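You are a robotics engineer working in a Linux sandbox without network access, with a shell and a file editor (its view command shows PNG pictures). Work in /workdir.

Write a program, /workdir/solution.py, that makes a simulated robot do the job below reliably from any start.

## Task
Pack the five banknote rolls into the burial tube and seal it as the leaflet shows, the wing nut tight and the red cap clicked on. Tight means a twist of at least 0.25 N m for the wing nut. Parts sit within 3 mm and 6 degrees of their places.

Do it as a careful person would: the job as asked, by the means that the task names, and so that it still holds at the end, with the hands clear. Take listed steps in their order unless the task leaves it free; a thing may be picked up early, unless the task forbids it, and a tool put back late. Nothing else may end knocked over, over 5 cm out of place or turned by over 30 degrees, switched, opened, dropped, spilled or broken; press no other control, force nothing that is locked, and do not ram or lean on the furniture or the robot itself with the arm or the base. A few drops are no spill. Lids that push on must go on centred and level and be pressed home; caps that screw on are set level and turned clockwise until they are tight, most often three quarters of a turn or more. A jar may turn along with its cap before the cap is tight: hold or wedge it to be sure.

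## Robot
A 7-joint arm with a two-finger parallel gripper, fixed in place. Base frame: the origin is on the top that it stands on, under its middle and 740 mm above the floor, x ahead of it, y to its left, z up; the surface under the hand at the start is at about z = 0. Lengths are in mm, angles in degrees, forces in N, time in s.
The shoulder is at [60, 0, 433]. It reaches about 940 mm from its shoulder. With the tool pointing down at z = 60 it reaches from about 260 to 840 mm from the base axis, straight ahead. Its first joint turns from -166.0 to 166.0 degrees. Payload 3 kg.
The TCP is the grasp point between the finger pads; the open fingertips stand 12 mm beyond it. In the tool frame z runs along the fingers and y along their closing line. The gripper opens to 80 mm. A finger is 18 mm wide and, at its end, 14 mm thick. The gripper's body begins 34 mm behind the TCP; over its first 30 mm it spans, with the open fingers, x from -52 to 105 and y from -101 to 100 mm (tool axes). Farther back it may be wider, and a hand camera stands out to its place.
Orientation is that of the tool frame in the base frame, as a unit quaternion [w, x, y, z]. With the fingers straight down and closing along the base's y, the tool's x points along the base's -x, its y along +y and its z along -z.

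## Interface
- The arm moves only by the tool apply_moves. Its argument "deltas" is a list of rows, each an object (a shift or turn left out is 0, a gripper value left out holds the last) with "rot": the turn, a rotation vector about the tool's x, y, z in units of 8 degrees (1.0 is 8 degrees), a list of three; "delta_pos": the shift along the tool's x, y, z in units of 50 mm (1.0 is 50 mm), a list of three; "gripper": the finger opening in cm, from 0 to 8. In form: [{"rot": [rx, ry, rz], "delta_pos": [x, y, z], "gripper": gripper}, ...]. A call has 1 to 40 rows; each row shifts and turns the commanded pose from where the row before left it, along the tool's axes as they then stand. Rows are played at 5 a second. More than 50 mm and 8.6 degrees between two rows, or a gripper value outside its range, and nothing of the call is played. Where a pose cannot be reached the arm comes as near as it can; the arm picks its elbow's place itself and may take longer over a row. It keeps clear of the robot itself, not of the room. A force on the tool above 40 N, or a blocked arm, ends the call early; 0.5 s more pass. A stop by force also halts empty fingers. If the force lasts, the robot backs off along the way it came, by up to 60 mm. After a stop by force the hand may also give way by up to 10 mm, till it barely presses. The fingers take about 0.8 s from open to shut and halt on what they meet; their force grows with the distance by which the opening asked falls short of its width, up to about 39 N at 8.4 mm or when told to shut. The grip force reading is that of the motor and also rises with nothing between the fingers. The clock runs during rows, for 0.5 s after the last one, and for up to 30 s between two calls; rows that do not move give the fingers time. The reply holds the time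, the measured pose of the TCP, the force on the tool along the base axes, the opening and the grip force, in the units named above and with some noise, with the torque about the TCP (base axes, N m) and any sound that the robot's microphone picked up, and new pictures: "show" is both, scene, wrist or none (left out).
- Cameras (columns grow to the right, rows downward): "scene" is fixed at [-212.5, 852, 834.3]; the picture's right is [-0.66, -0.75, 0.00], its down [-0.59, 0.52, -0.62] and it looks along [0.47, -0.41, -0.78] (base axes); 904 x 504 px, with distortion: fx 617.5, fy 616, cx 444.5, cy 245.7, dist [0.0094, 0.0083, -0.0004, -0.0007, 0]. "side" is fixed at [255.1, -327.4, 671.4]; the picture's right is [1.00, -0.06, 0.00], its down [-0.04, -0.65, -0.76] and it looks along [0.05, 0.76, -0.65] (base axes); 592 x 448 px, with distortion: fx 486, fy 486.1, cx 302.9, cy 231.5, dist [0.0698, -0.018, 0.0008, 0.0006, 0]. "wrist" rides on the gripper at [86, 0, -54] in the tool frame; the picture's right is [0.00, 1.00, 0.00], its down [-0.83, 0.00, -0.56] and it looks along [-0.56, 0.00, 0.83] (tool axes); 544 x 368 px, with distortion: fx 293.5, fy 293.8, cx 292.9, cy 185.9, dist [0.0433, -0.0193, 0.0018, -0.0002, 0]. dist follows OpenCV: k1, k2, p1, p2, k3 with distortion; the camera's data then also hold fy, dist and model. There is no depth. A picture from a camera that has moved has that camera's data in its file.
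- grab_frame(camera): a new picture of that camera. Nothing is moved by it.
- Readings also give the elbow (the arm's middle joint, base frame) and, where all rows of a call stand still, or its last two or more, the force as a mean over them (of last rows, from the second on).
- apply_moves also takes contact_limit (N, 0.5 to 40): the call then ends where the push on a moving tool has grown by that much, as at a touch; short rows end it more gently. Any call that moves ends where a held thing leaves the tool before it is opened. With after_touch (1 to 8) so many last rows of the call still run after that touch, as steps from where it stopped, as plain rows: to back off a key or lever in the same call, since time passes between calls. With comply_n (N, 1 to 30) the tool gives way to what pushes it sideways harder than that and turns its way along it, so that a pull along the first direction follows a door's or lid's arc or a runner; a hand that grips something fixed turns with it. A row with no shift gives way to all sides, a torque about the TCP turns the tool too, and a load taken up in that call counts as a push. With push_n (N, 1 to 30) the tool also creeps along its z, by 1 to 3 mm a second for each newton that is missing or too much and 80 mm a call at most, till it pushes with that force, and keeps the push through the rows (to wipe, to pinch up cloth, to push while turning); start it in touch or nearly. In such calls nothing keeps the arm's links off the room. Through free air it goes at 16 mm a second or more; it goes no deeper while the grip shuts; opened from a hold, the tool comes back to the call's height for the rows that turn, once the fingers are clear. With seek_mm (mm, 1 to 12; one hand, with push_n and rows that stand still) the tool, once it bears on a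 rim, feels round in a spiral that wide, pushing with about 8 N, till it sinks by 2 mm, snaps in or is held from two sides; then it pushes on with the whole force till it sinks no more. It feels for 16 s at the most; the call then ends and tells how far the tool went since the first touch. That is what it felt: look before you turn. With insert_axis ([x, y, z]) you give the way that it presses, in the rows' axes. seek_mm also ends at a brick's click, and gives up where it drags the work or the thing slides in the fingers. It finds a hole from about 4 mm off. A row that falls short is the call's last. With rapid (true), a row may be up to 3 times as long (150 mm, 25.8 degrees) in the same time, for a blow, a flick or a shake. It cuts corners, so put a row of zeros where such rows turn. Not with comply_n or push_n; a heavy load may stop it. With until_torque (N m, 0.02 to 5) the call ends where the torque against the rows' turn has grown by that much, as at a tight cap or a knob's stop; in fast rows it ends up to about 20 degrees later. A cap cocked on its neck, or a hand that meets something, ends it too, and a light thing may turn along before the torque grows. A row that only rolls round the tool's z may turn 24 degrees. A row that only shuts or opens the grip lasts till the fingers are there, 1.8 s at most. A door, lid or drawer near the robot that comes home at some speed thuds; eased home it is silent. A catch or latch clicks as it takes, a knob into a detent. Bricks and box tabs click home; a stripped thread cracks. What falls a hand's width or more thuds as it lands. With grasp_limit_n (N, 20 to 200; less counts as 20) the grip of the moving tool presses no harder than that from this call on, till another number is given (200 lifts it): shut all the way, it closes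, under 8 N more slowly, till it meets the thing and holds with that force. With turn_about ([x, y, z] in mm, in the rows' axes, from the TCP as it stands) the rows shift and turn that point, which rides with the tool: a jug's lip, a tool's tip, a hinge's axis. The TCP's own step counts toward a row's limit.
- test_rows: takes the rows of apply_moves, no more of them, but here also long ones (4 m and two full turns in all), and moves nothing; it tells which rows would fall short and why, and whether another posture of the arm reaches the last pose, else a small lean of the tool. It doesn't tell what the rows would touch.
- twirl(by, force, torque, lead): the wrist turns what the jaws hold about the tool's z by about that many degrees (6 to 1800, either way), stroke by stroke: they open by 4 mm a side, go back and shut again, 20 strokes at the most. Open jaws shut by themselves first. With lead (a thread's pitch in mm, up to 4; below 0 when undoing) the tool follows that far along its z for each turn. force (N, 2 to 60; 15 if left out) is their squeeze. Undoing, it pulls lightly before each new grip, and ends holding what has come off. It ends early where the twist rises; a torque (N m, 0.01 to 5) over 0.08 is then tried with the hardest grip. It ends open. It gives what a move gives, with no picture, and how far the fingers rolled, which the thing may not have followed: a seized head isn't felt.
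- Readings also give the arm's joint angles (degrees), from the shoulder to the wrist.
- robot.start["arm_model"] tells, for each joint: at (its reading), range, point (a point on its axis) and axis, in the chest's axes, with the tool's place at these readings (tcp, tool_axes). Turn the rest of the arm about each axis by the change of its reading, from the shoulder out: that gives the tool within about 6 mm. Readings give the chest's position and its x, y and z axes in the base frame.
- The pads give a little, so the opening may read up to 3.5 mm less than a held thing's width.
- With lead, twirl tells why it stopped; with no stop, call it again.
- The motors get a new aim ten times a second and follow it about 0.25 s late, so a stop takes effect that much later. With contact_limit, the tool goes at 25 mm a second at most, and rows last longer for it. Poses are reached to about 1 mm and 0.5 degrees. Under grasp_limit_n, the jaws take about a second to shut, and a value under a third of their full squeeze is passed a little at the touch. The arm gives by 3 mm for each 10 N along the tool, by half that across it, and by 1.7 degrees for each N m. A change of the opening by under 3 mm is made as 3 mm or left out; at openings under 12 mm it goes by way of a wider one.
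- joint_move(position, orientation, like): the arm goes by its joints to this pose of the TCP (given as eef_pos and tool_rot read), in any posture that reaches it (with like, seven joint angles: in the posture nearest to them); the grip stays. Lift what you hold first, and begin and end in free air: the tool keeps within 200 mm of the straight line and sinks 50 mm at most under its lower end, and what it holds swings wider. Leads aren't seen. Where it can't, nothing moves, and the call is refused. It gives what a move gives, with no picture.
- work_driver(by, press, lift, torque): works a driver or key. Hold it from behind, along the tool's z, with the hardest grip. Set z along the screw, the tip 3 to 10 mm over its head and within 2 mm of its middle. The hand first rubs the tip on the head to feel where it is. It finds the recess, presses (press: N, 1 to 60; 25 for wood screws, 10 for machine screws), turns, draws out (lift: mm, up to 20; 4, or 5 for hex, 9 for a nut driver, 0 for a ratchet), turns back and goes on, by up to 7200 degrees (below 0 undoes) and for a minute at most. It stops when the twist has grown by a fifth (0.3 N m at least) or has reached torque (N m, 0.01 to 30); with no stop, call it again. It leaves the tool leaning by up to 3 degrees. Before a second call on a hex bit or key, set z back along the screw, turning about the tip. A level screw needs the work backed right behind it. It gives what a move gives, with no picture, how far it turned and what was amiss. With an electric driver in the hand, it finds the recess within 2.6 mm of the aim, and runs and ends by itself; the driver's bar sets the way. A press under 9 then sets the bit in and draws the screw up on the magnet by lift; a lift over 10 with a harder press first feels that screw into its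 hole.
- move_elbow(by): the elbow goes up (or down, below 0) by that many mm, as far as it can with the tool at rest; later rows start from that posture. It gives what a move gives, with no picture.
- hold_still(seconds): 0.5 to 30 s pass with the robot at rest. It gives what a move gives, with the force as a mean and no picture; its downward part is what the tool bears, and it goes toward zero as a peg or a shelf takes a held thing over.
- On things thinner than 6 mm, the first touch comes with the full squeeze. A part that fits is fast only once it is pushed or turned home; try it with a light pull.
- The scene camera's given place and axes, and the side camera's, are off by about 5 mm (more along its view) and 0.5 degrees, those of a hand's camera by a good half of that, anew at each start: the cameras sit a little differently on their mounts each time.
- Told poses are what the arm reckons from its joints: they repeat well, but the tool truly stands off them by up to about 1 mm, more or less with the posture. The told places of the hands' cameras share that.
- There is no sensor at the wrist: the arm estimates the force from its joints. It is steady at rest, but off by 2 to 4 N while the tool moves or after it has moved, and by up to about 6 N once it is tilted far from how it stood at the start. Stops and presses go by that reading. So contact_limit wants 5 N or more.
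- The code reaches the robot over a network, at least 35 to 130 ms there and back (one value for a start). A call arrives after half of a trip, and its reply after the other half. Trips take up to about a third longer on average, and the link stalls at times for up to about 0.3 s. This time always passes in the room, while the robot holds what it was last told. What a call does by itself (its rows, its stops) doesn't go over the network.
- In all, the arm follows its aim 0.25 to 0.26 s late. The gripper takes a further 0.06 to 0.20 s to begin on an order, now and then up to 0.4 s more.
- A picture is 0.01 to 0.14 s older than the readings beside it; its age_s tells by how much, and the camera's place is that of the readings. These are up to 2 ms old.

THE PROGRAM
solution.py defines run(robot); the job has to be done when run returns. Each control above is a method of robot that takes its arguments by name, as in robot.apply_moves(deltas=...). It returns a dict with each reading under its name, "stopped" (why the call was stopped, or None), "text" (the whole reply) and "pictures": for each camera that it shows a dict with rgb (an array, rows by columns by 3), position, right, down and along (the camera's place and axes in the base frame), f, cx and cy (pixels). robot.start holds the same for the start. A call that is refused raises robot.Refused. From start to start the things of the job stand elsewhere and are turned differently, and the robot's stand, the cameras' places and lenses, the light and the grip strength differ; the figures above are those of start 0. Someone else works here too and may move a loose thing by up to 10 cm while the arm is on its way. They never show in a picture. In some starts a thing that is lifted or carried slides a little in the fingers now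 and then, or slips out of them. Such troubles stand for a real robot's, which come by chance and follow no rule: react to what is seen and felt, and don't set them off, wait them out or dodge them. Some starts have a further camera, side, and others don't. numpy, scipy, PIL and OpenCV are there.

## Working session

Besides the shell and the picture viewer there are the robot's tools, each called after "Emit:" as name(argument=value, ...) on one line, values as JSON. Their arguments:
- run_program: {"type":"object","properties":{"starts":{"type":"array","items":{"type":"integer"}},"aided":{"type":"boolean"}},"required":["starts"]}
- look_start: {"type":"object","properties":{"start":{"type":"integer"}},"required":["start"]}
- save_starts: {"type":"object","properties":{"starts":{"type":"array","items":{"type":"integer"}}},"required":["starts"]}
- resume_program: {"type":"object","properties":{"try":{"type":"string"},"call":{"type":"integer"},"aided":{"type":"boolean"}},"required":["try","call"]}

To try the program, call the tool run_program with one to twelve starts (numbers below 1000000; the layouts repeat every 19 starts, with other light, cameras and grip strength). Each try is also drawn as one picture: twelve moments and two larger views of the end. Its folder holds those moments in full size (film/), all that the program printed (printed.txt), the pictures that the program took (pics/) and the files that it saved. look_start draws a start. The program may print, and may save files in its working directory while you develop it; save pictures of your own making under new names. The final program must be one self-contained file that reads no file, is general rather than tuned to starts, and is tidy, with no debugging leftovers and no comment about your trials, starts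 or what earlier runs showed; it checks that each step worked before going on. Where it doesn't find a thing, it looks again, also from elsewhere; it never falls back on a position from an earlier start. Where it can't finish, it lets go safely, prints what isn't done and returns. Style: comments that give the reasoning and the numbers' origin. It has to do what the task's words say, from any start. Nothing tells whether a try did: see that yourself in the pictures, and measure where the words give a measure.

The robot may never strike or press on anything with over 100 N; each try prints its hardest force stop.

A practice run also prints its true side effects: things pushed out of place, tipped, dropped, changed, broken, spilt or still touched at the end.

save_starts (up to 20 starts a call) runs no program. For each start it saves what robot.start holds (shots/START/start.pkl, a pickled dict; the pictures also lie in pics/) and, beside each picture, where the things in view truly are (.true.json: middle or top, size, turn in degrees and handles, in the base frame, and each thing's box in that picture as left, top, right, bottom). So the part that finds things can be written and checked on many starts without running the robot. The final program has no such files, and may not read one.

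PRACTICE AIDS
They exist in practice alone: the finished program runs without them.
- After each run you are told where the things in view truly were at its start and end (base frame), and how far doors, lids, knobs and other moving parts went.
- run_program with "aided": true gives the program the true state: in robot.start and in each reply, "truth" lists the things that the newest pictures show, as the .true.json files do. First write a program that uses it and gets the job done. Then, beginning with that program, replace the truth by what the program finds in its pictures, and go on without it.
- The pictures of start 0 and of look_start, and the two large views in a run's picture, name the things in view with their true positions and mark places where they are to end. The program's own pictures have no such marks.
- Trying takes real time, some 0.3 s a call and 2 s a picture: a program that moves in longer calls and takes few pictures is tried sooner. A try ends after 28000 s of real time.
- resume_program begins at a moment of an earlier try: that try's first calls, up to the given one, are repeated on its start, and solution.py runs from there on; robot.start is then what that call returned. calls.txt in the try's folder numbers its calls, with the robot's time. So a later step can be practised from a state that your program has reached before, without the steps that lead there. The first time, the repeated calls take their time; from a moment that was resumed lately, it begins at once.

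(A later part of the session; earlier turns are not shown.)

```bash
cd /workdir; cat src/i_job.py
```

```text
# ---------------------------------------------------------------------------------------------
# The job

# The hand cannot follow these parts all the way down beside the rod; they slide the rest (mm).
FALL = {"ring": 25, "puck": 65, "carrier": 20, "roll": 11, "washer": 8}

# The tilts at which parts may be laid down. A disc that is let go up to 11 degrees short of standing
# on its edge rights itself; from 14 degrees on it would topple.
LAID = {"roll": [90], "cap": [90], "nut": [LYING["nut"]], "washer": [96, 101], "puck": [96, 101]}

TIGHT_TWIST = 0.5       # N m: twice the 0.25 asked for, as one reading is only good to 0.15
WINGS_CLEAR = 62        # the opening that lets the jaws swing round the wings
HUB_CLEAR = 24          # the opening that leaves nearly 3 mm on each side of the nut's hub
STROKE = 194            # half a turn, and 14 degrees of slack for the fingers to close behind the wings


class Job(Hands):
    def goals(self, name):
        """Where the next part of this name belongs. The nut may start at any turn."""
        if name == "roll":
            # The cups on the robot's side are hardest to reach, so they are filled while the
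            # cups beside them are still empty.
            cups = [self.built[2].T @ shift(cup + Z * CUP_FLOOR) for cup in CUPS]
            cup = min((T for T in cups if gap(put(T, [30 * Z]), self.built[3:]) > 10),
                      key=lambda T: norm(T[:3, 3] - SHOULDER))
            return [Goal(cup, CUP_RIM - CUP_FLOOR, (0, FALL[name]))]
        seat = self.foot.T @ shift(Z * SEATS[name])
        return [Goal(seat @ turn(Z * yaw), ROD_TIP - SEATS[name], (0, FALL.get(name, 3)))
                for yaw in (range(0, 180, 15) if name == "nut" else [0])]

    # -- Finding the next part

    def examine(self, name, place, *old):
        """Close looks for a part near a place: from above, then at a slant, which tells its height
        and which end is which. What is found takes the old one's place among the loose things."""
        views, facing, period, others = [], None, 180, self.screens(*old)
        thing = old[0] if old and self.possible(old[0], others) else None
        for lean in (25, 2, 2):     # from 215 mm a pixel is 0.7 mm; the big parts need a wider view
            views.append(self.look_at(place, 215 if SHAPES[name].radius < 40 else 300, facing, period, lean))
            found = self.search(name, views, place, old)
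            if thing:       # what was thought of it so far stays in the running
                thing = fit(thing, views, others, [2, 2, 2, 3, 3, 3], (2, 1.5))
                found.append(self.settled(merit_of(thing, views, others), thing, views, others))
            merit, thing = max(found, default=(0, None),        # each 10 cm from the place costs 0.03
                               key=lambda f: f[0] - 0.0003 * norm(f[1].middle - place))
            self.trace("examined", thing=(old or [thing])[0], found=thing, views=views, merit=merit)
            if merit < (0.5 if len(views) == 1 else 1) * sure(name):
                break
            place, lying, clear = thing.middle, abs(thing.T[2, 2]) < 0.7, 1
            if name == "cap" or name == "roll" and lying or name in DISCS and name in self.fallen:
                thing, clear = right_way_up(thing, views, others)
                self.trace("ends", thing=thing, found=thing, views=views, clear=clear)
            needed = 3 if name in STEEL and tilt_of(thing.T) > 1 else 2
            if len(views) >= needed and (clear >= 1 or len(views) == 3):
                self.loose = [t for t in self.loose if t not in old] + [thing]
                return True
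            facing = heading_of(thing.T[:, 2] if lying else -self.arm.tool[:, 0]) + 90
            if lying and name in DISCS:         # first its top, then its underside
                facing, period = facing + 180 * len(views) - 90, 360
            elif lying and name == "cap" and len(views) == 1:       # first its hole, then its dome
                facing -= 90
        self.loose = [t for t in self.loose if t not in old]
        return False

    def find(self, name):
        """The parts of this name that are surely seen. If there are none, those in doubt get a
        close look; then the whole table is searched again, each time from elsewhere."""
        def known(doubt):
            return [t for t in self.loose if t.name == name and t.doubt == doubt]

        for thing in () if known(False) else known(True):
            self.examine(name, thing.middle, thing)
        for x, facing in ((0, 90), (-70, 0), (150, 0)):        # the board's middle, near side and far edge
            if known(False):
                break
            for _, guess in self.search(name, self.sweep(x, facing, 570 if name in self.fallen else 380))[:3]:
                if self.examine(name, guess.middle):
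                    break
        return known(False)

    # -- Getting it into the hand

    def free_places(self, shape, *but):
        """Open places on the board, the most open and the best to reach first."""
        grid = level_grid(np.arange(-110, 111, 20.0), np.arange(-310, 311, 20.0), BOARD_TOP)
        grid, things = put(self.board.T, grid).reshape(-1, 3), self.things(self.table, self.board, *but)
        low, high = (gap(grid[:, None] + Z * z, things, far=far) for z, far in ((8, 70), (110, 160)))
        merit = low + 0.5 * high - 0.15 * np.abs(norm(grid - SHOULDER * [1, 1, 0], axis=1) - 400)
        inside = (BOARD_HALF - np.abs(put(inv(self.board.T), grid)[:, :2])).min(1)
        places = []
        for k in np.argsort(-merit):
            fits = min(low[k] - 10, inside[k] + 8) > shape.high[0]
            if fits and all(norm(grid[k] - place) > 70 for place in places):
                places.append(grid[k])
        return places[:5]

    def rests(self, shape, *but):
        """Goals at open places: first standing, then also lying for the parts that can."""
        standing = turned(UPRIGHT, 30, SYMMETRY[shape.name]) if shape.name in SYMMETRY else UPRIGHT
        for attitudes in [standing] + [turned([tipped(tilt)], 60) for tilt in LAID.get(shape.name, ())]:
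            for place, R in itertools.product(self.free_places(shape, *but), attitudes):
                yield Goal(resting(shape, R, place), fall=(0, 2 if shape.name in DISCS and R[2, 2] < 0 else 8))

    def stopover(self, shape, plan_for, goals, *but):
        """What plan_for makes of the first rest from which the part can be taken to its goal;
        failing that, of the first rest that it can reach at all."""
        fallback = None
        for rest in self.rests(shape, *but):
            plan = plan_for([rest])
            if plan and Choice([Thing(shape, rest.T)], self.things(*but), self.arm.q).transfer(goals):
                return plan
            fallback = fallback or plan
        return fallback

    def pulls(self, roll):
        """The level moves, of up to 12 cm, that are free for the arm, the held pipe and a roll in it."""
        arm, things = self.arm, self.things(roll)
        pipe, fixed = self.held.moved(arm.aim), self.things(roll, self.table, self.board)
        for heading in range(0, 360, 15):
            ways = np.outer(np.arange(10, 121, 10), spin(2, heading) @ X)
            tools = np.array([shift(way) @ arm.aim for way in ways])
            trail = follow(arm.q[None], tools)[0, 1:]
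            free = ((gap(pipe.skin + ways[:, None], fixed) > 2) & (room(tools, arm.width, things) > TIGHT)
                    & (gap(roll.skin + 3 * Z + ways[:, None], things) > 1)
                    & (arm_gap(trail, things) > ARM_MARGIN) & (headroom(trail).min(1) > 0))
            yield from ways[np.logical_and.accumulate(free)]

    def rake(self, roll):
        """Draw a roll that is beyond the fingers' reach toward the robot, with the pipe held over
        it like a beaker. The pipe's rim keeps 3 mm above the board, which is under a roll's middle."""
        arm, pipes = self.arm, self.find("pipe")
        # The pipe's bore is 104 mm and a roll 65 mm long, so it may be about 20 mm off centre.
        offsets = level_grid(*[np.arange(-21, 22, 7.0)] * 2, BOARD_TOP + 3).reshape(-1, 3)
        over = [Thing(SHAPES["pipe"], shift(roll.middle * [1, 1, 0] + offset)) for offset in offsets]
        distance = norm(roll.middle - SHOULDER)     # the nearer the pipe is set down, the better
        goals = [Goal(pipe.T, cost=(norm(pipe.middle - SHOULDER) - distance + 50) / 2) for pipe in over
                 if gap(roll.skin, [pipe]) > 6 and gap(pipe.skin, self.things(self.table, self.board)) > 4]
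        plan = Choice(pipes, self.things(), arm.q).transfer(goals)
        if not plan:
            raise Trouble("a roll is beyond the hand's reach")
        pipe, berth = plan[0], plan[3]
        self.trace("rake", hold=plan[1], take=plan[2].cost, leave=plan[3].cost)
        self.take(*plan[:3])
        self.travel(berth.q)
        seat = self.aim_load(berth)
        arm.glide(raised(seat, berth.top[2, 3] - seat[2, 3]))
        arm.glide(seat, speed=25, contact_limit=TOUCH)
        way = min(self.pulls(roll), key=lambda way: norm(roll.middle + way - SHOULDER), default=0 * Z)
        arm.glide(shift(way) @ seat, shift(way - 4 * unit(way)) @ seat, speed=20, contact_limit=TOUCH)
        self.trace("raked", way=way)
        self.suspect(roll, shift(way) @ roll.T)
        arm.glide(raised(arm.aim, berth.top[2, 3] - seat[2, 3]), speed=60)
        self.set_aside(Goal(pipe.T, fall=(0, 8)))

    def fetch(self, name):
        """Take a part in a hold that gets it to its place; returns the berth there. If there is no
        such hold, the part is first set down at an open place."""
        for _ in range(4):
            parts, goals = self.find(name), self.goals(name)
            choice = Choice(parts, self.things(), self.arm.q, self.shunned)
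            plan = choice.transfer(goals)
            if plan:
                self.trace("plan " + name, hold=plan[1], take=plan[2].cost, leave=plan[3].cost)
                self.take(*plan[:3])
                return plan[3]
            plan = self.stopover(SHAPES[name], choice.transfer, goals, *parts[:len(parts) == 1])
            if plan:
                self.trace("restage", place=plan[3].goal.T[:3, 3], hold=plan[1], take=plan[2].cost, leave=plan[3].cost)
                self.take(*plan[:3])
                self.loose.append(Thing(SHAPES[name], self.deliver(plan[3]).T, name in self.fallen))
            elif name == "roll" and parts:
                self.rake(parts[0])
            elif name == "pipe" and parts and tilt_of(parts[0].T) > 45:     # its two ends are alike
                self.loose[self.loose.index(parts[0])] = flipped(parts[0])
            else:
                break
        raise Trouble(f"the hand finds no way to put the {name} in its place")

    def way_to(self, goals):
        """A berth at one of the goals for the load as it sits in the hand now, or None."""
        hold = Hold(inv(self.held.T), self.hold.width)
        return best_berth(self.held.shape, hold, goals, self.things(), self.arm.q)

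    def set_aside(self, *rather):
        """Put the load down at one of these goals, or else at an open place."""
        berth = self.way_to(rather) or self.stopover(self.held.shape, self.way_to, self.goals(self.held.name))
        if not berth:
            raise Trouble(f"there is no place to put the {self.held.name} down")
        thing = self.deliver(berth)
        self.suspect(thing, thing.T)

    # -- Putting it in its place

    def carrier_turn(self):
        """By how much the carrier is turned from the leaflet's way, one cup toward the leaflet."""
        return wrap(heading_of(self.built[2].T[:, 0]) - self.heading, 72)

    def crank(self, goal):
        """A roll that goes in off centre turns the carrier; still held, it serves as a crank to
        turn it back. Its play in the cup takes up one degree."""
        self.arm.move(raised(self.arm.tool, 1), speed=10)       # pressed on, the carrier would tilt
        goal.T = self.watch_carrier(self.look()) @ goal.T
        off = self.carrier_turn()
        if abs(off) > 1.5:
            rod, cup = self.foot.T[:3, 3], goal.T[:3, 3]
            way = put(about(rod, turn(-Z * (off + np.sign(off)))), cup) - cup
            self.arm.move(shift(way) @ self.arm.aim, speed=8, contact_limit=TOUCH, loaded=True)
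            self.trace("cranked", off=off)
            goal.T = self.watch_carrier(self.look()) @ goal.T

    def deliver(self, berth):
        """Bring the held part to a berth and leave it there; returns it as it should stand."""
        shape, goal = self.held.shape, berth.goal
        try:
            self.lower(berth, self.bring(berth))
            if goal.depth and shape.name == "roll":
                self.crank(goal)
            if goal.depth and shape.name == "lid":
                self.press(18, 3)     # on top of the 7 N of the landing
        except Trouble:     # what slips out right over its place may still land in it
            if self.grips() or norm((self.held.moved(self.arm.tool).T - goal.T)[:2, 3]) > 10:
                raise
        self.let_go(berth.top[2, 3])
        return Thing(shape, goal.T @ berth.turned_by)

    def sight(self, thing, view):
        """A part that should be at its place on the stack: as it fits best there, and as it fits
        best hanging higher up, each with its merit."""
        error, others = self.stack_error(view), self.screens()
        seated = fit(thing.moved(error), [view], others, [1, 1, 0.5, 0.5, 0.5, 3], (3, 2, 1.5))
        hung = best_motion(seated, np.array([shift(Z * h) for h in np.arange(4, 70, 1.5)]), [view], others)[1]
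        hung = best_motion(hung, shakes(hung.middle, [1, 1, 2, 4, 4, 3]), [view], others)[1]
        hung = fit(hung, [view], others, [2, 2, 3, 4, 4, 4], (3, 2, 1.5))
        self.trace("placed", thing=thing, found=seated, views=[view], merit=merit_of(seated, [view], others), sights=evidence(seated, [view], others)[1], free=merit_of(hung, [view], others), dz=hung.middle[2] - seated.middle[2], tilt=tilt_of(hung.T))
        return [(merit_of(t, [view], others), unspun(t.moved(inv(error)), thing)) for t in (seated, hung)]

    def confirm(self, thing, share=0.8):
        """See that the part is at its place, if need be from a second side, and count it as built.
        If it isn't, it counts as loose again."""
        for facing in (None, 90, 135):
            view = (self.look(opening=80) if facing is None else
                    self.look_at(thing.middle, 220, heading_of(-self.arm.tool[:, 0]) + facing, 180, 10))
            # The hanging fit has more freedom, so it has to be better by 15 % to count. If it ends
            # within the place's tolerance all the same, it is just the better fit of a seated part.
            (merit, seated), (other, hung) = self.sight(thing, view)
            if other > 1.15 * merit and hung.middle[2] - thing.middle[2] < 3.5 and tilt_of(hung.T) < 6:
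                merit, seated = other, hung
            if merit > share * sure(thing.name) and other < 1.15 * merit:
                self.built.append(seated)
                return True
        self.fallen.add(thing.name)
        self.loose.append(hung if other > 1.2 * sure(thing.name) else Thing(thing.shape, thing.T, doubt=True))
        return False

    def add(self, name, attempt):
        """One attempt to put a part in its place. One that is still held is first tried as it is."""
        as_it_is = self.held and self.held.name == name and attempt % 3     # every third time, grip anew
        berth = self.way_to(self.goals(name)) if as_it_is else None
        if self.held and not berth:
            self.set_aside()
        if berth or self.find(name):
            return self.confirm(self.deliver(berth or self.fetch(name)))
        print(f"The {name} is not on the table; it may have got to its place after all.")
        return self.confirm(Thing(SHAPES[name], self.goals(name)[0].T), 0.6)

    def check_carrier(self, attempt):
        """See from above that the carrier is full and stands square: 3 degrees put a roll 2 mm off
        its place. If it doesn't, the last roll is put in once more, which cranks it."""
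        while len(self.built[3:]) < KIT["roll"]:
            if not self.add("roll", attempt):
                return False
        view = self.look_at(self.built[2].middle, 260)
        self.watch_carrier(view)
        for roll in self.built[3:]:
            if colouring(roll, [view], self.screens(roll)) < 0.3:
                self.built.remove(roll)
                self.fallen.add("roll")
                self.suspect(roll, roll.T)
                return False
        self.trace("square", off=self.carrier_turn())
        if abs(self.carrier_turn()) < 3:
            return True
        roll = self.built.pop()
        again = attempt < 3 and Choice([roll], self.things(), self.arm.q).transfer(self.goals("roll"))
        (self.loose if again else self.built).append(roll)
        return not again

    def add_pipe(self, attempt):
        """A pipe that fell may have turned the carrier or knocked a roll out. Then it is taken clear
        of them, and they are checked again first."""
        if "pipe" in self.fallen and not (self.held and self.held.name == "pipe") and self.find("pipe"):
            if gap(self.find("pipe")[0].skin, self.built[2:]) < 30 and not self.held:
                self.fetch("pipe")
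                self.set_aside()
            if not self.check_carrier(attempt - 1):
                return False
        return self.add("pipe", attempt)

    # -- Screwing the nut down and pressing the cap on

    def hover(self, tip, rolls, leans):
        """Go 50 mm over the pose that has the fingertips at a point, turned so that the hand can
        then roll through these angles, and leaning as little as the arm allows; returns that pose.
        A rod near the robot leaves little choice between a folded elbow and the camera mast, so if
        need be the joints may go right to their ends."""
        for lean, spare in itertools.product(leans, (3, 1, -1)):
            ways = []
            for heading in range(0, 360, 10):
                start = shift(tip) @ stance(heading, lean) @ shift(-Z * FINGERTIP)
                path = [start @ turn(Z * angle) for angle in rolls] + [raised(start, 50)]
                found = best_posture(path, self.things(), self.arm.q, spare)
                ways += [(found[0], found[1][-1], start)] if found else []
            if ways:
                _, q, start = min(ways, key=lambda way: way[0])
                self.travel(q)
                return start
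        raise Trouble("the hand cannot get over the rod")

    def watch_nut(self):
        """Measure the nut's turn and height on the rod; returns it as the arm has to aim at it."""
        view, nut = self.look(opening=80), self.built.pop()
        error, others = self.stack_error(view), self.screens()
        down = Thing(nut.shape, error @ self.foot.T @ shift(Z * NUT_DOWN))
        steps = np.array([shift(Z * height) for height in range(9)])
        starts = (Thing(nut.shape, down.T @ turn(Z * yaw)) for yaw in range(0, 180, 4))
        _, found = max((best_motion(s, steps, [view], others, "fine") for s in starts), key=lambda f: f[0])
        found = fit(found, [view], others, [0.4, 0.4, 1, 0, 0, 3], (2, 1.5))
        self.trace("nut", thing=down, found=found, views=[view], merit=merit_of(found, [view], others))
        seen = merit_of(found, [view], others) > 0.7 * sure("nut")
        self.built.append(found.moved(inv(error)) if seen else nut)
        if not seen:
            raise Trouble("the nut is not seen on the rod")
        return found

    def pull_tight(self):
        """Turn on in small steps while the nut resists, till it is tight; returns the twist. That
        grows by about 0.02 N m a degree, and is judged by the mean of four readings."""
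        twists = []
        while len(twists) < 4 or len(twists) < 15 and 0.2 < np.mean(twists[-4:]) < TIGHT_TWIST:
            self.arm.move(self.arm.aim @ turn(Z * 3), rest=2, loaded=True)
            twists.append(self.arm.reply["torque"][2])
        self.trace("pulled", twists=str(twists))
        return np.mean(twists[-4:])

    def stroke(self, start):
        """Roll clockwise to a stroke past start; returns whether the nut is tight. The fingers' sides
        push the wings: a grip on the hub would rock the tube and shake the carrier out of its place.
        The torque stop lies above the reading's noise, and each stop is checked by pulling on."""
        arm = self.arm
        arm.grip(HUB_CLEAR, grasp_limit_n=FULL_SQUEEZE)
        for _ in range(8):
            done = 90 + twist(start @ turn(Z * 90), arm.aim)[2]
            marks = [start @ turn(Z * angle) for angle in (90, STROKE) if angle > done + 2]
            if not marks or not arm.move(*marks, until_torque=0.35, loaded=True):
                break
            reached = self.pull_tight()
            if reached >= TIGHT_TWIST:
                print(f"The nut resists with {reached:.2f} N m.")
                return True
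        return False

    def tighten(self, _attempt):
        """Screw the nut down by half turns, after each of which the wings stand as before. The wrist
        needs 45 degrees beyond a stroke for the last pull. The nut counts as tight only if it is
        also seen down on the washer, since a crossed thread would resist as well."""
        arm, self.hold = self.arm, HOLDS["nut"][0]
        start = self.hover(put(self.built[-1].T @ self.hold.T, Z * FINGERTIP), (240, 120, 0), [0])
        tool = self.watch_nut().T @ self.hold.T
        square = heading_of((inv(start) @ tool)[:, 0]) % 180
        start = pose(start[:3, :3], tool[:3, 3])
        arm.glide(*(raised(start, 50) @ turn(Z * square * share) for share in (0.5, 1)), opening=WINGS_CLEAR)
        if arm.move((raised(arm.aim, -25), 100), raised(arm.aim, -50), speed=25, contact_limit=TOUCH + 1):
            raise Trouble("the fingers met something on the way to the nut")
        tight = False
        try:
            # The hand follows the nut down, but stays clear of the washer.
            lowest = put(self.foot.T, Z * NUT_DOWN)[2] + self.hold.T[2, 3]
            for _ in range(18):     # 7.5 mm of thread take 12 half turns
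                tight = self.stroke(start)
                if tight:
                    break
                arm.grip(WINGS_CLEAR)
                arm.glide(start @ turn(Z * 90), start, sweep=8 if arm.astray() else 20)
                start = raised(start, -min(THREAD_PITCH / 2, max(0, start[2, 3] - lowest)))
                arm.glide(start, loaded=True)
        finally:
            arm.grip(WINGS_CLEAR)
        arm.glide((raised(arm.aim, 25), 60), raised(arm.aim, 50))
        self.watch_nut()
        return tight and self.built[-1].T[2, 3] - self.foot.T[2, 3] < NUT_DOWN + 2.5

    def click_cap(self, attempt):
        """Press the cap home with the shut fingertips; such fits take up to about 25 N. It is on
        once it has clicked, or if the hardest press still leaves it at the height of its place."""
        if self.built[-1].name != "cap" and not self.add("cap", attempt):
            return False
        arm, home = self.arm, Thing(SHAPES["cap"], self.goals("cap")[0].T)
        tool = self.hover(put(home.T, Z * home.shape.high[2]), [0], (0, 4, 8, 12))
        tool = self.stack_error(self.look(opening=80)) @ tool
        arm.grip(0, grasp_limit_n=SQUEEZE["cap"])
        arm.glide(raised(tool, 18), speed=60)
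        arm.move(raised(tool, -3), speed=12, contact_limit=TOUCH)
        self.trace("touched", goal=tool)
        force = min(30 + 3 * attempt, 36)       # the arm stops by itself at 40 N
        self.press(force, max(0, arm.tool[2, 3] - tool[2, 3]))
        height = arm.tool[2, 3] - tool[2, 3]
        self.trace("cap", goal=tool, clicked=arm.clicked)
        arm.glide(raised(tool, 50), speed=60, loaded=True)
        print("The cap has clicked." if arm.clicked else "No click was heard from the cap.")
        self.built.pop()
        return self.confirm(home) and (arm.clicked or attempt >= 2 and height < 0.8)

    # -- The whole

    def persist(self, name, work):
        """Try a step till it has worked. After trouble, what was known of the part is in doubt."""
        self.shunned = []
        for attempt in range(7):
            try:
                if work(attempt):
                    return
                print(f"The {name} is not yet as it should be.")
            except self.mishaps as trouble:
                print(f"Trouble with the {name}: {trouble}.")
                self.shunned.append(self.hold)
                self.back_off()
                for thing in self.loose:
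                    thing.doubt |= thing.name == name
        raise Trouble(f"seven attempts with the {name} failed")

    def steps(self):
        """The leaflet's steps: what each does, the part it is about, and one attempt at it."""
        def adding(*names):
            return [(f"put the {name} on", name, partial(self.add, name)) for name in names]

        return [*adding("ring", "puck", "carrier", *["roll"] * KIT["roll"]),
                ("check the carrier", "roll", self.check_carrier),
                ("put the pipe on", "pipe", self.add_pipe),
                *adding("lid", "washer", "nut"),
                ("tighten the nut", "nut", self.tighten),
                *adding("cap"),
                ("click the cap home", "cap", self.click_cap)]

    def withdraw(self):
        """Let go of any load, on something that bears it, and take the hand clear."""
        arm = self.arm
        if self.held:
            try:
                self.set_aside()
            except self.mishaps:        # then straight down, till it is borne
                arm.move(raised(arm.tool, -arm.tool[2, 3]), speed=25, contact_limit=TOUCH)
                arm.grip(self.hold.width + 8)
        arm.move((raised(arm.tool, 16), 40), raised(arm.tool, 60), speed=100)


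def run(robot):
    job = Job(robot)
    steps = job.steps()
    try:
        job.survey()
        while steps:
            job.persist(*steps[0][1:])
            steps.pop(0)
        print("The tube is packed and sealed.")
    except job.mishaps as trouble:
        print(f"Stopped: {trouble}. Not done: {', '.join(step[0] for step in steps)}.")
    job.withdraw()
```

```bash
cd /workdir; cat src/f_bench.py; cat w/t54.py w/off.py w/lg.sh
```

```text
# ---------------------------------------------------------------------------------------------
# The bench: what is where, and the looks that keep this up to date

# Joint moves keep above this layer, so they clear even things that were moved unseen: with the
# route's margin it is as high as the pipe, the tallest loose thing.
LOW_LAYER = Thing(Shape([box((-1500, 1500), (-1500, 1500), (-300, 102))], 500), np.eye(4))
TRAVEL_HEIGHT = 135.0

# The parts and their numbers, easiest to find first, so that each masks its edges for the harder ones.
KIT = {"pipe": 1, "lid": 1, "carrier": 1, "ring": 1, "puck": 1, "roll": 5, "cap": 1, "washer": 1, "nut": 1}

# The least merit of a find: between that of true finds (0.4 to 0.7, less for the nut and the thin
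# ring) and that of the best chance match.
SURE = {"lid": 0.36, "washer": 0.32, "pipe": 0.39, "carrier": 0.3, "ring": 0.27, "nut": 0.27}


def sure(name):
    return SURE.get(name, 0.2)


class Bench:
    def __init__(self, robot):
        self.robot, self.arm = robot, Arm(robot)
        # What a step may end in: a failed check, a refused call, or a fit with nothing to go on.
        self.mishaps = (Trouble, robot.Refused, ValueError, cv2.error)
        self.mount = np.eye(4)
        self.camera = inv(self.arm.tool) @ View(robot.start["pictures"]["wrist"]).told
        self.loose, self.built, self.fallen = [], [], set()     # the last by name
        self.held = self.hold = None        # the thing in the hand, posed in the tool frame, and how

    def lay_out(self, board):
        self.board, self.table = Thing(BOARD, board), Thing(TABLE, np.eye(4))
        self.frame, self.fittings, self.walls = (Thing(s, board) for s in (FRAME, FITTINGS, WALLS))
        self.foot = Thing(FOOT, board @ shift(FOOT_PLACE))
        self.leaflet = Thing(LEAFLET, board @ shift(LEAFLET_PLACE))
        self.heading = heading_of(board[:, 0])

    def things(self, *but):
        fixed = [self.table, self.board, self.frame, self.fittings, self.walls, self.foot, self.leaflet]
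        return [t for t in fixed + [STAND] + self.built + self.loose if t not in but]

    def screens(self, *but):
        """What may hide a part from the camera."""
        load = [self.held.moved(self.arm.tool)] if self.held else []
        return self.things(self.table, self.board, self.frame, self.walls, *but) + load

    def level(self, place):
        return BOARD_TOP if (np.abs(put(inv(self.board.T), place)[:2]) < BOARD_HALF).all() else 0.0

    def body(self):
        """Points all over the hand and its load, in the tool frame."""
        return np.concatenate([hand_points(self.arm.width)[::3]] + ([self.held.skin] if self.held else []))

    def suspect(self, thing, T):
        """Count a thing as loose and in doubt, at this pose."""
        self.loose = [t for t in self.loose if t is not thing] + [Thing(thing.shape, T, doubt=True)]
        return self.loose[-1]

    # -- Looking

    def travel(self, q):
        self.arm.travel(q, self.things() + [LOW_LAYER], self.body())

    def look(self, **options):
        """A picture from the hand at rest, without the fingers."""
        self.arm.move(rest=1, loaded=True, show="wrist", **options)
        view = View(self.arm.reply["pictures"]["wrist"], self.mount)
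        view.clear = view.without([put(self.arm.tool, block.corners) for block in fingers(self.arm.width)], 2)
        return view

    def look_at(self, target, distance, facing=None, period=360, lean=34):
        """A picture from that far off a point, heading near facing and leaning near lean (34 looks
        straight down) as far as the arm can."""
        things, screens = self.things() + [LOW_LAYER], [STAND, TRUNK, self.leaflet]
        points, options = self.body(), []
        for heading, slant in itertools.product(range(0, 360, 15), (0, 12, 24, 40)):
            T = stance(heading, lean - slant)
            eye = T @ self.camera
            T = shift(target - eye[:3, 2] * distance - eye[:3, 3]) @ T
            T = raised(T, max(0, TRAVEL_HEIGHT - put(T, points)[:, 2].min()))
            cost = slant + (0 if facing is None else 0.8 * abs(wrap(heading - facing, period)))
            cost += 60 * hidden(target[None] + 10 * Z, (T @ self.camera)[:3, 3], screens)[0]
            options.append((cost + 0.05 * norm(twist(self.arm.tool, T)), T))
        best = (np.inf, None)
        for cost, T in sorted(options, key=lambda o: o[0]):
            if cost < best[0] and gap(put(T, points), things + [TRUNK]) > 25:
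                found = best_posture([T], things, self.arm.q)
                if found and cost + found[0] < best[0]:
                    best = cost + found[0], found[1][-1]
        if best[1] is None:
            raise Trouble("no place to look from")
        self.travel(best[1])
        return self.look()

    def sweep(self, x=0.0, facing=0.0, end=380):
        """Pictures from above all along the board, each overlapping half of the last."""
        ys = np.arange(-end, end + 1, 190) * (-1 if put(inv(self.board.T), self.arm.tool[:3, 3])[1] > 0 else 1)
        views = []
        for y in ys:
            try:
                views.append(self.look_at(put(self.board.T, [x, y, 0]), 420, self.heading + facing, 180))
            except Trouble as trouble:
                print(f"One place was not looked at: {trouble}.")
        return views

    def survey(self):
        """Find the board, calibrate the hand camera on it, and find the leaflet and the parts."""
        views = [View(picture) for picture in self.robot.start["pictures"].values()]
        for bearing in (0, -50, 50, -100, 100, None):
            board = rough_board(views)
            if board is not None:
                break
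            if bearing is None:
                raise Trouble("the green board is nowhere to be seen")
            self.lay_out(shift([5000, 0, 0]))       # nothing is known: only the stand is in the way
            views.append(self.look_at(SHOULDER * [1, 1, 0] + spin(2, bearing) @ X * 380, 520))
        for least in (0.33, 0.3, 0.25):     # a true fit of the foot has a likeness of 0.4 to 0.6
            self.lay_out(board)
            views = self.sweep()
            board = rough_board(views)
            if board is None:
                break
            steps, yaws = np.arange(-21, 22, 3), np.arange(-3, 3.1, 0.75)
            board = best_motion(Thing(BOARD, board), slides(board, steps, steps, yaws), views, [])[1].T
            self.lay_out(board)
            self.find_leaflet(views)
            # Views from three sides tell the camera's own offset from the board's.
            views += [self.look_at(self.foot.middle - 40 * Z, 290, self.heading + side, lean=22)
                      for side in (-90, 0, 90)]
            self.mount, board, miss = calibrate(views, board, [STAND])
            self.lay_out(board)
            self.trace("calibrated", miss=miss, foot=str([round(evidence(self.foot, [view], [STAND])[0], 2) for view in views[-3:]]))
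            if miss < 0.5 and all(evidence(self.foot, [view], [STAND])[0] > least for view in views[-3:]):
                self.find_leaflet(views)
                self.foot = fit(self.foot, views[-3:], [], [0.6, 0.6, 0, 0, 0, 0], (2, 1.5))
                self.stock(views)
                return
        raise Trouble("the board and the foot could not be made out")

    def find_leaflet(self, views):
        """The leaflet stands behind the board, but not always at its middle."""
        motions = slides(self.leaflet.T, range(-12, 40, 4), range(-110, 111, 4), range(-8, 9, 2))
        self.leaflet = fit(best_motion(self.leaflet, motions, views, [])[1], views, [], [5, 5, 0, 0, 0, 2])

    # -- Finding

    def search(self, name, views, near=None, but=()):
        """Candidates (merit, thing) for a part that is not among the known ones, best first."""
        # A thing may have been moved by 10 cm, and one that fell may have rolled farther.
        half = 280 if name in self.fallen else 150
        region = Region(self.board.T, 340, 760) if near is None else Region(shift(near * [1, 1, 0]), half, half)
        found = [candidate for fallen in {False, name in self.fallen}
                 for candidate in self.candidates(SHAPES[name], views, region, self.screens(*but), fallen)]
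        return sorted(found, key=lambda f: -f[0])

    def decoys(self, shape, others, fallen):
        """Sets of points on the known things that could pass for a part in a picture."""
        if fallen and shape.tint:       # its colour gives it away even on top of other things
            return [t.skin for t in others if t.shape in (shape, LEAFLET)]
        marks = [joined(s.creases(20))[0] for s in FITTINGS.solids + FRAME.solids if fallen or shape.name in STEEL]
        marks += [line_points(a, b, 20)[0] for a, b in rectangle(147, 347, BOARD_TOP) if fallen]
        return ([t.skin for t in others if t not in (self.fittings, STAND)]
                + [put(self.board.T, points) for points in marks])

    def candidates(self, shape, views, region, others, fallen):
        """The best fit at each clue to a part that rests in an ordinary way, or as a fall left it."""
        masks = [view.without(self.decoys(shape, others, fallen), 3) for view in views]
        places = clues(shape, views, masks, region, (14, 6) if shape.name == "ring" else (8, 0), fallen)
        for place in places + [region.T[:3, 3]] * fallen:       # it may lean on a thing that is masked
            # Only a fall takes a part more than 22 cm past the board's end, where other things lie.
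            astray = abs(put(inv(self.board.T), place)[1]) > 570 and shape.name not in self.fallen
            if not astray and gap(place[None] + 20 * Z, [self.walls]) > 0:
                ways = ([(R, self.level(place) + 4) for R in tumbles(shape.name)] if fallen
                        else self.restings(shape.name, place))
                fits = [self.settled(merit, thing, views, others)
                        for merit, thing in poses_near(shape, place, ways, views, others, fallen)
                        if self.possible(thing, others)]
                yield from sorted(fits, key=lambda f: -f[0])[:1]

    def possible(self, thing, others):
        """Whether a find keeps out of the known things, which a falling part may have shifted a little."""
        solid = [t for t in others if t is not self.fittings or thing.name in STEEL]
        return gap(thing.middle[None], solid) > 5 and gap(thing.skin, solid) > (-8 if self.fallen else -4)

    def restings(self, name, place):
        """The ways (attitude, level) in which a part can rest about here. At the board's edge it
        may be on either side, and washer and nut may be propped on it by 15 to 35 degrees."""
        local = put(inv(self.board.T), place)[:2]
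        beyond, flat = np.abs(local) - BOARD_HALF, ATTITUDES.get(name, UPRIGHT)
        levels = [BOARD_TOP] * bool(beyond.max() < 14) + [0.0] * bool(beyond.max() > -14)
        ways = [(R, level + 3 * (name == "ring")) for level in levels for R in flat]
        if name in STEEL and -14 < beyond.max() < 25:
            sides = self.heading + np.array([90 - 90 * np.sign(local[0]), 90 * np.sign(local[1])])
            ways += [(tipped(tilt, outward) @ R, 0.0) for outward in sides[beyond > -14]
                     for tilt in (18, 30) for R in flat if R[2, 2] > 0.99]
            if name == "nut":       # on the rim of its hub and the corner of one wing
                ways += [(R, 0.0) for R in turned([tipped(32, 0)], 12)]
        return ways

    def settled(self, merit, thing, views, others):
        """A find that is nearly flat, made to rest on the table, the board or the rails if it fits
        about as well there: that is surer than the pictures' idea of its height and tilt. One that
        is tilted counts for less unless it touches what would hold it so."""
        tilt, up = tilt_of(thing.T), thing.T[:3, 2]
        rest = min((0, 90, 180, LYING.get(thing.name, 0)), key=lambda angle: abs(angle - tilt))
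        fallen = thing.name in self.fallen
        props = [self.table, self.board] + ([self.frame] + others if fallen else [])
        afloat = sorted(abs(gap(thing.skin, [prop])) for prop in props)[0 if tilt > 100 else 1]
        propped = merit * np.clip(1.15 - 0.1 * afloat, 0.7, 1)
        if abs(tilt - rest) > (22 if thing.name in ("cap", "roll") else 9):
            return propped, thing
        flat = thing.moved(about(thing.middle, swing(up, tipped(rest, heading_of(up)) @ Z)))
        if rest == LYING["nut"]:        # on both wing tips
            wings, level = flat.T[:3, 0], unit(np.cross(Z, up))
            flat = flat.moved(about(thing.middle, swing(wings, level * np.sign(wings @ level))))
        ray = thing.middle - min((view.eye for view in views), key=lambda eye: norm(eye - thing.middle))
        rests = []
        for level in (0, BOARD_TOP) + (RAIL_TOP,) * (thing.name == "ring"):
            rested = flat.moved(shift(ray / ray[2] * (level - flat.skin[:, 2].min())))
            rested = fit(rested, views, others, [2, 2, 0, 0, 0, 4], (3, 2, 1.5))
            off_board = (np.abs(put(inv(self.board.T), rested.middle)[:2]) - BOARD_HALF).max()
            borne = {0: True, BOARD_TOP: off_board < 3, RAIL_TOP: gap(rested.skin, [self.fittings]) < 1}
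            if borne[level] and gap(rested.skin, [self.board, self.fittings]) > -2:
                rests.append((merit_of(rested, views, others), rested))
        return max([(max(0.75 * merit, 0.92 * propped * fallen), thing)] + rests, key=lambda r: r[0])

    def stock(self, views):
        """Take stock of the loose parts."""
        for name, count in KIT.items():
            for _ in range(min(count, 3)):
                for merit, thing in self.search(name, views) if count else ():
                    # The small parts are only guesses for now; they get a close look in their turn.
                    least = sure(name) * (0.5 if name in SMALL else 1)
                    apart = gap(thing.skin, self.loose) > -4 and gap(thing.middle[None], self.loose) > 5
                    if count and merit > least and apart:
                        self.loose.append(Thing(thing.shape, thing.T, name in SMALL or tilt_of(thing.T) > 5))
                        count -= 1

    def review(self, view, *but):
        """Someone may have moved a thing: look nearby for those that this picture should show
        and does not."""
        for thing in [t for t in self.loose if t not in but]:
            others = self.screens(thing)
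            in_sight = evidence(thing, [view], others)[1] > 0.75
            if in_sight and merit_of(thing, [view], others) < 0.5 * sure(thing.name):
                merit, found = (self.search(thing.name, [view], thing.middle, [thing]) or [(0, None)])[0]
                if merit > sure(thing.name):
                    self.suspect(thing, found.T)

from off import *
def lean(T): return round(float(np.degrees(np.arctan2(T[2,0],-T[2,2]))))
def chain(b,part,depth=0):
    name=part.name; t=time.time(); goals=b.goals(name); b.loose=[x for x in b.loose if x.name!=name]+[part]
    ch=Choice([part],b.things(),b.arm.q); p=ch.transfer(goals); direct=bool(p)
    p=p or b.stopover(part.shape,ch.transfer,goals,part)
    if not p: return f'NONE {time.time()-t:.0f}s'
    tool=p[3].goal.T@p[3].turned_by@p[1].T; lift=lowest_lift(tool[None],p[1].width+8,b.things(part),p[3].goal.fall)[0][0]
    s=f"[take {lean(part.T@p[2].turned_by@p[1].T)} c{p[2].cost:.0f} -> {lean(tool)} c{p[3].cost:.0f} tilt {tilt_of(p[3].goal.T):.0f} fall {lift:.0f} {time.time()-t:.0f}s]"
    if direct or depth>2: return s+(' DONE' if direct else ' LOOP')
    R=p[3].goal.T[:3,:3]
    if tilt_of(p[3].goal.T)>45 and name!='nut': R=tipped(90,heading_of(R[:,2]))
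    return s+chain(b,Thing(part.shape,resting(part.shape,R,put(p[3].goal.T,part.shape.middle)*[1,1,0]+8*Z)),depth+1)
if __name__=='__main__':
  for c in pickle.load(open('cases.pkl','rb')):
    if (c['s'],c['name']) in ((202,'nut'),(202,'washer'),(204,'washer'),(203,'puck'),(203,'carrier'),(208,'pipe'),(210,'pipe')):
        b=bench_of(c['state']); old=b.loose[-1]; V=[wview(f,b) for f in c['files'][:7]]; b.fallen.add(c['name'])
        p=np.array(c['true']); V=[v for v in V if v.sees(v.pixels(p))][:2]
        F=b.search(c['name'],V,old.middle if norm((old.middle-p)[:2])<100 else p+[20,20,0],[old]); m,t=F[0]; cl=0
        if t.name in DISCS: t,cl=right_way_up(t,V,b.screens(old))
        print(c['s'],c['n'],c['name'],c['tilt'],put(inv(b.board.T),p).round(),f"m{m:.2f} e{(t.middle-p).round()} t{tilt_of(t.T):.0f} clear {cl:.1f}",chain(b,t),flush=True)
        if t.name=='pipe' and c['tilt']==90: print('   flipped',chain(b,flipped(t)))
# offline helpers: a bench from a saved state, and the views of a run
from lib import *
def states(run,s): return sorted(glob.glob(f'/workdir/runs/{run:03d}_start{s}/state*.pkl'))
class Stub:
    class Refused(Exception): pass
    start=tr.start(0)
def bench_of(f):
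    st=pickle.load(open(f,'rb')); b=Job(Stub); A=np.array
    b.mount,b.camera=st['mount'],st['camera']; b.lay_out(st['board']); b.foot=Thing(FOOT,st['foot']); b.leaflet=Thing(LEAFLET,st['leaflet'])
    b.loose,b.built=([Thing(SHAPES[x[0]],x[1],*x[2:]) for x in st[k]] for k in('loose','built')); b.shunned=[]; b.n=st['n']
    return b
def wfiles(run,s): return sorted(glob.glob(f'/workdir/runs/{run:03d}_start{s}/pics/*_wrist.png'),key=lambda f:int(f.split('/')[-1][:-10]))
def wview(f,b,width=0):
    v=View(pic(f),b.mount); tool=v.told@inv(b.camera); v.clear=v.without([put(tool,k.corners) for k in fingers(width)+fingers(80)],2); v.f=f; return v
def facing(files,b,p,n=2):
    out=[]
    for f in files:
        d=json.load(open(f[:-4]+'.json')); r=np.array(p)-d['position']; out.append((norm(r)*(1+8*(1-unit(r)@d['along'])),f))
    return [f for _,f in sorted(out)[:n]]
for d in "$@"; do echo "=== $d"; grep -vE " (stack|cups) " /workdir/runs/$d/log.txt | sed -E 's/ r\[[^]]*\]//; s/ F\[[^]]*\]//; s/ +/ /g' | cut -c1-130; done
```

```bash
cd /workdir; ls runs/042_start218 runs/042_start214 runs/042_start215 | head -70; grep -hE "TRUE lid" runs/042_start21{3,6,7}/log.txt | tail -12; grep -nE "Trouble|DROP|==" runs/042_start214/log.txt | cut -c1-140; echo; grep -nE "Trouble|DROP|==" runs/042_start215/log.txt | cut -c1-140; cat w/dev.py
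```

```text
runs/042_start214:
calls.txt
film
film.png
log.txt
p018_relocated.pkl
p020_relocated.pkl
p029_examined.pkl
p031_examined.pkl
p033_relocated.pkl
p035_relocated.pkl
p043_examined.pkl
p045_examined.pkl
p047_relocated.pkl
p049_relocated.pkl
p056_inhand.pkl
p056_stack.pkl
p058_inhand.pkl
p058_stack.pkl
p063_placed.pkl
p063_stack.pkl
p068_examined.pkl
p071_examined.pkl
p073_relocated.pkl
p075_relocated.pkl
p088_ends.pkl
p088_examined.pkl
p090_ends.pkl
p090_examined.pkl
p093_relocated.pkl
p095_relocated.pkl
p102_inhand.pkl
p102_stack.pkl
p104_inhand.pkl
p104_stack.pkl
p109_placed.pkl
p109_stack.pkl
p112_relocated.pkl
p114_relocated.pkl
p125_examined.pkl
p127_examined.pkl
p130_relocated.pkl
p132_relocated.pkl
p139_inhand.pkl
p139_stack.pkl
p141_inhand.pkl
p141_stack.pkl
p146_placed.pkl
p146_stack.pkl
p148_relocated.pkl
p150_relocated.pkl
p156_cups.pkl
p156_inhand.pkl
p156_stack.pkl
p158_cups.pkl
p158_inhand.pkl
p158_stack.pkl
p162_cups.pkl
p162_stack.pkl
p165_placed.pkl
p165_stack.pkl
p167_relocated.pkl
p169_relocated.pkl
p176_cups.pkl
p176_inhand.pkl
p176_stack.pkl
p178_cups.pkl
p178_inhand.pkl
p178_stack.pkl
p182_cups.pkl
   TRUE lid [240.0, -174.0, 24.0] tilt 0 yaw -90.0
   TRUE lid [299.0, -219.0, 24.0] tilt 180 yaw 29.0
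   TRUE lid [242.0, 228.0, 24.0] tilt 180 yaw 22.0
   TRUE lid [279.0, 170.0, 24.0] tilt 0 yaw -87.0
   TRUE lid [280.0, 170.0, 24.0] tilt 0 yaw -87.0
   TRUE lid [248.0, 97.0, 24.0] tilt 180 yaw -73.0
6:DROP ring in lift #25 at [ 354. -116.  150.]
7:Trouble with the ring: let go on purpose.
9:== backed off at call 27
17:Trouble with the ring: the hand did not arrive (stopped in row 7: the held thing left the tool; the commanded pose is now the measured on
18:== backed off at call 41
33:== ring at call 63
35:Trouble with the puck: no clear way for the arm.
36:== backed off at call 65
45:DROP puck in travel 0.68 #84 at [  22. -421.  162.]
46:Trouble with the puck: let go on purpose.
48:== backed off at call 86
65:== puck at call 109
70:DROP carrier in travel 0.50 #121 at [ 275. -198.  276.]
71:Trouble with the carrier: let go on purpose.
73:== backed off at call 123
89:== carrier at call 146
108:== roll at call 165
127:== roll at call 185
146:== roll at call 204
160:DROP roll in travel 0.99 #226 at [ 229. -281.  258.]
178:DROP roll in travel 0.26 #246 at [ 412. -340.  612.]
179:Trouble with the roll: let go on purpose.
185:== backed off at call 248
197:DROP roll in travel 0.21 #272 at [ 505. -196.  277.]
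198:Trouble with the roll: let go on purpose.
204:== backed off at call 274
213:DROP roll in lift #289 at [ 521. -185.  140.]
214:Trouble with the roll: let go on purpose.
220:== backed off at call 291
231:Trouble with the roll: the hand did not arrive (stopped in row 8: the held thing left the tool; the commanded pose is now the measured o
233:== backed off at call 306
261:Trouble with the roll: the roll slid off beside its place.
262:== backed off at call 350
264:Trouble with the roll: the roll is not seen in the hand.
265:== backed off at call 355

7:DROP ring in travel 0.53 #27 at [334. 123. 259.]
8:Trouble with the ring: let go on purpose.
10:== backed off at call 29
25:== ring at call 50
30:DROP puck in lift #60 at [222. 123. 155.]
31:Trouble with the puck: let go on purpose.
33:== backed off at call 62
63:== puck at call 104
69:DROP carrier in travel 0.19 #116 at [311. 145. 256.]
70:Trouble with the carrier: let go on purpose.
72:== backed off at call 118
87:== carrier at call 140
93:DROP roll in lift #149 at [376. 349. 190.]
94:Trouble with the roll: let go on purpose.
100:== backed off at call 151
115:Trouble with the roll: no clear way for the arm.
116:== backed off at call 181
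117:Trouble with the roll: no clear way for the arm.
118:== backed off at call 183
138:DROP roll in travel 0.62 #220 at [320.  25. 295.]
156:DROP roll in travel 0.75 #238 at [251. 263. 196.]
167:DROP roll in travel 0.62 #251 at [ 348. -166.  239.]
168:Trouble with the roll: let go on purpose.
174:== backed off at call 253
206:== roll at call 298
225:== roll at call 317
244:== roll at call 336
262:== roll at call 362
263:Trouble with the roll: a roll is beyond the hand's reach.
264:== backed off at call 364
267:Trouble with the roll: a roll is beyond the hand's reach.
268:== backed off at call 371
271:Trouble with the roll: a roll is beyond the hand's reach.
272:== backed off at call 377
273:== gave up at call 377
import pickle, os, time
np.set_printoptions(precision=1, suppress=True, linewidth=200)
JM=0
def LOG(*a):
    with open('log.txt','a') as f: f.write(' '.join(map(str,a))+'\n')
_print=print
def print(*a): LOG(*a); _print(*a)
class Count:
    def __init__(s, r, n=0): s.r=r; s.n=n; s.start=r.start; s.Refused=r.Refused; s.truth=r.start.get('truth') or []
    def __getattr__(s, k):
        f=getattr(s.r,k)
        def g(**a):
            try: o=f(**a)
            except s.Refused as e: LOG(f'   #{s.n}+ REFUSED {k}',str(e)[:300],np.array(a.get('like',0)),np.array(a.get('position',0))); raise
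            s.n+=1
            if k=='joint_move' and (np.abs(np.array(o['joint angles'])-a['like']).max()>30 or os.environ.get('JM') or JM): LOG(f'   #{s.n} JM asked',np.array(a['like']),'got',np.array(o['joint angles']))
            t=[l for l in o['text'].split('\n') if any(w in l.lower() for w in('sound','heard','thud','click','crack'))]
            if t: print(f'   #{s.n} SOUND',t)
            if o.get('stopped'): LOG(f'   #{s.n} STOP {k}:',o['stopped'][:170])
            if o.get('truth'): s.truth=o['truth']
            return o
        return g
def _draw(view,things,others,zoom,label,size=300):
    im=(255*(view.rgb[:,:,::-1]/255.)**.75).astype(np.uint8)
    u=view.pixels(zoom.skin).clip(0,view.size); m=(u.min(0)+u.max(0))/2; s=size/2/((u.max(0)-u.min(0)).max()/2+12); o=size/2-s*m
    im=cv2.warpAffine(im,np.array([[s,0,o[0]],[0,s,o[1]]]),(size,size),flags=cv2.INTER_CUBIC)
    for t in things:
        for p in view.pixels(view.outline(t,[x for x in things if x is not t]+others)[0])*s+o: cv2.circle(im,(int(p[0]*16),int(p[1]*16)),10,(0,255,255) if t.shape.tint in('red','orange') else (0,0,255),-1,cv2.LINE_AA,4)
    cv2.putText(im,label,(3,14),0,.45,(255,255,0),1); return im
def LEAN(h): return round(float(np.degrees(np.arctan2(h.T[2,0],-h.T[2,2]))))
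def _trace(self,what,thing=None,found=None,views=None,group=None,goal=None,hold=None,**d):
    if hold: d['lean']=LEAN(hold); d['w']=float(hold.width)
    a=self.arm; n=self.robot.n; s=f"#{n} {a.reply['clock']:.0f}s {what}"
    if found is not None:
        s+=f" {found.name} d{found.middle-thing.middle} r{thing.T[:3,:3]@twist(thing.T,found.T)}"
        TT=[t for t in self.robot.truth if t['name'].split()[-1]==found.name]
        if TT: t=min(TT,key=lambda t:norm(t['centre']-found.middle)); s+=f" E{found.middle-t['centre']} t{tilt_of(found.T):.0f}/{t['tilt']}"
        cv2.imwrite(f'v{n:03d}_{what.replace(" ","")}.png',_draw(views[-1],group or [found],[],found,f'{n} {what} {found.name}'))
        v=views[-1]; pickle.dump(dict(rgb=v.rgb.astype(np.uint8),T=v.T,told=v.told,focal=v.focal,centre=v.centre,dist=v.dist,clear=v.clear,tool=a.tool,width=a.width,name=found.name,thing=thing.T,found=found.T),open(f'p{n:03d}_{what.replace(" ","")}.pkl','wb'))
    else:
        s+=f" p{a.tool[:3,3]} w{a.width} g{a.reply['grasp_force']} F{np.array(a.reply['force'])}"
        if goal is not None: s+=f" off{a.tool[:3,3]-goal[:3,3]}"
    LOG(s,' '.join(f'{k}={round(v,2) if isinstance(v,float) else v}' for k,v in d.items() if v is not None and k!='stopped'))
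Hands.trace=_trace
_persist=Job.persist
def _p(self,name,work): _persist(self,name,work); save(self,name)
Job.persist=_p
_run=run
def run(robot): _run(Count(robot))
def save(b,tag):
    st=dict(n=b.robot.n,mount=b.mount,camera=b.camera,board=b.board.T,foot=b.foot.T,leaflet=b.leaflet.T,loose=[(t.name,t.T,t.doubt) for t in b.loose],built=[(t.name,t.T,False) for t in b.built],held=b.held and (b.held.name,b.held.T),aim=b.arm.aim)
    pickle.dump(st,open(f'state{b.robot.n:03d}.pkl','wb')); LOG(f'== {tag} at call {b.robot.n}')
def restore(cls,robot,st):
    b=cls.__new__(cls); b.robot=Count(robot,st['n']); b.arm=Arm(b.robot); A=np.array
    b.mount,b.camera=A(st['mount']),A(st['camera']); b.lay_out(A(st['board'])); b.foot=Thing(FOOT,A(st['foot'])); b.leaflet=Thing(LEAFLET,A(st['leaflet']))
    b.mishaps=(Trouble,robot.Refused); b.hold=None; b.fallen=set(); b.loose,b.built=([Thing(SHAPES[x[0]],A(x[1]),*x[2:]) for x in st[k]] for k in('loose','built')); b.held=st['held'] and Thing(SHAPES[st['held'][0]],A(st['held'][1])); b.arm.aim=A(st['aim'])
    return b
```

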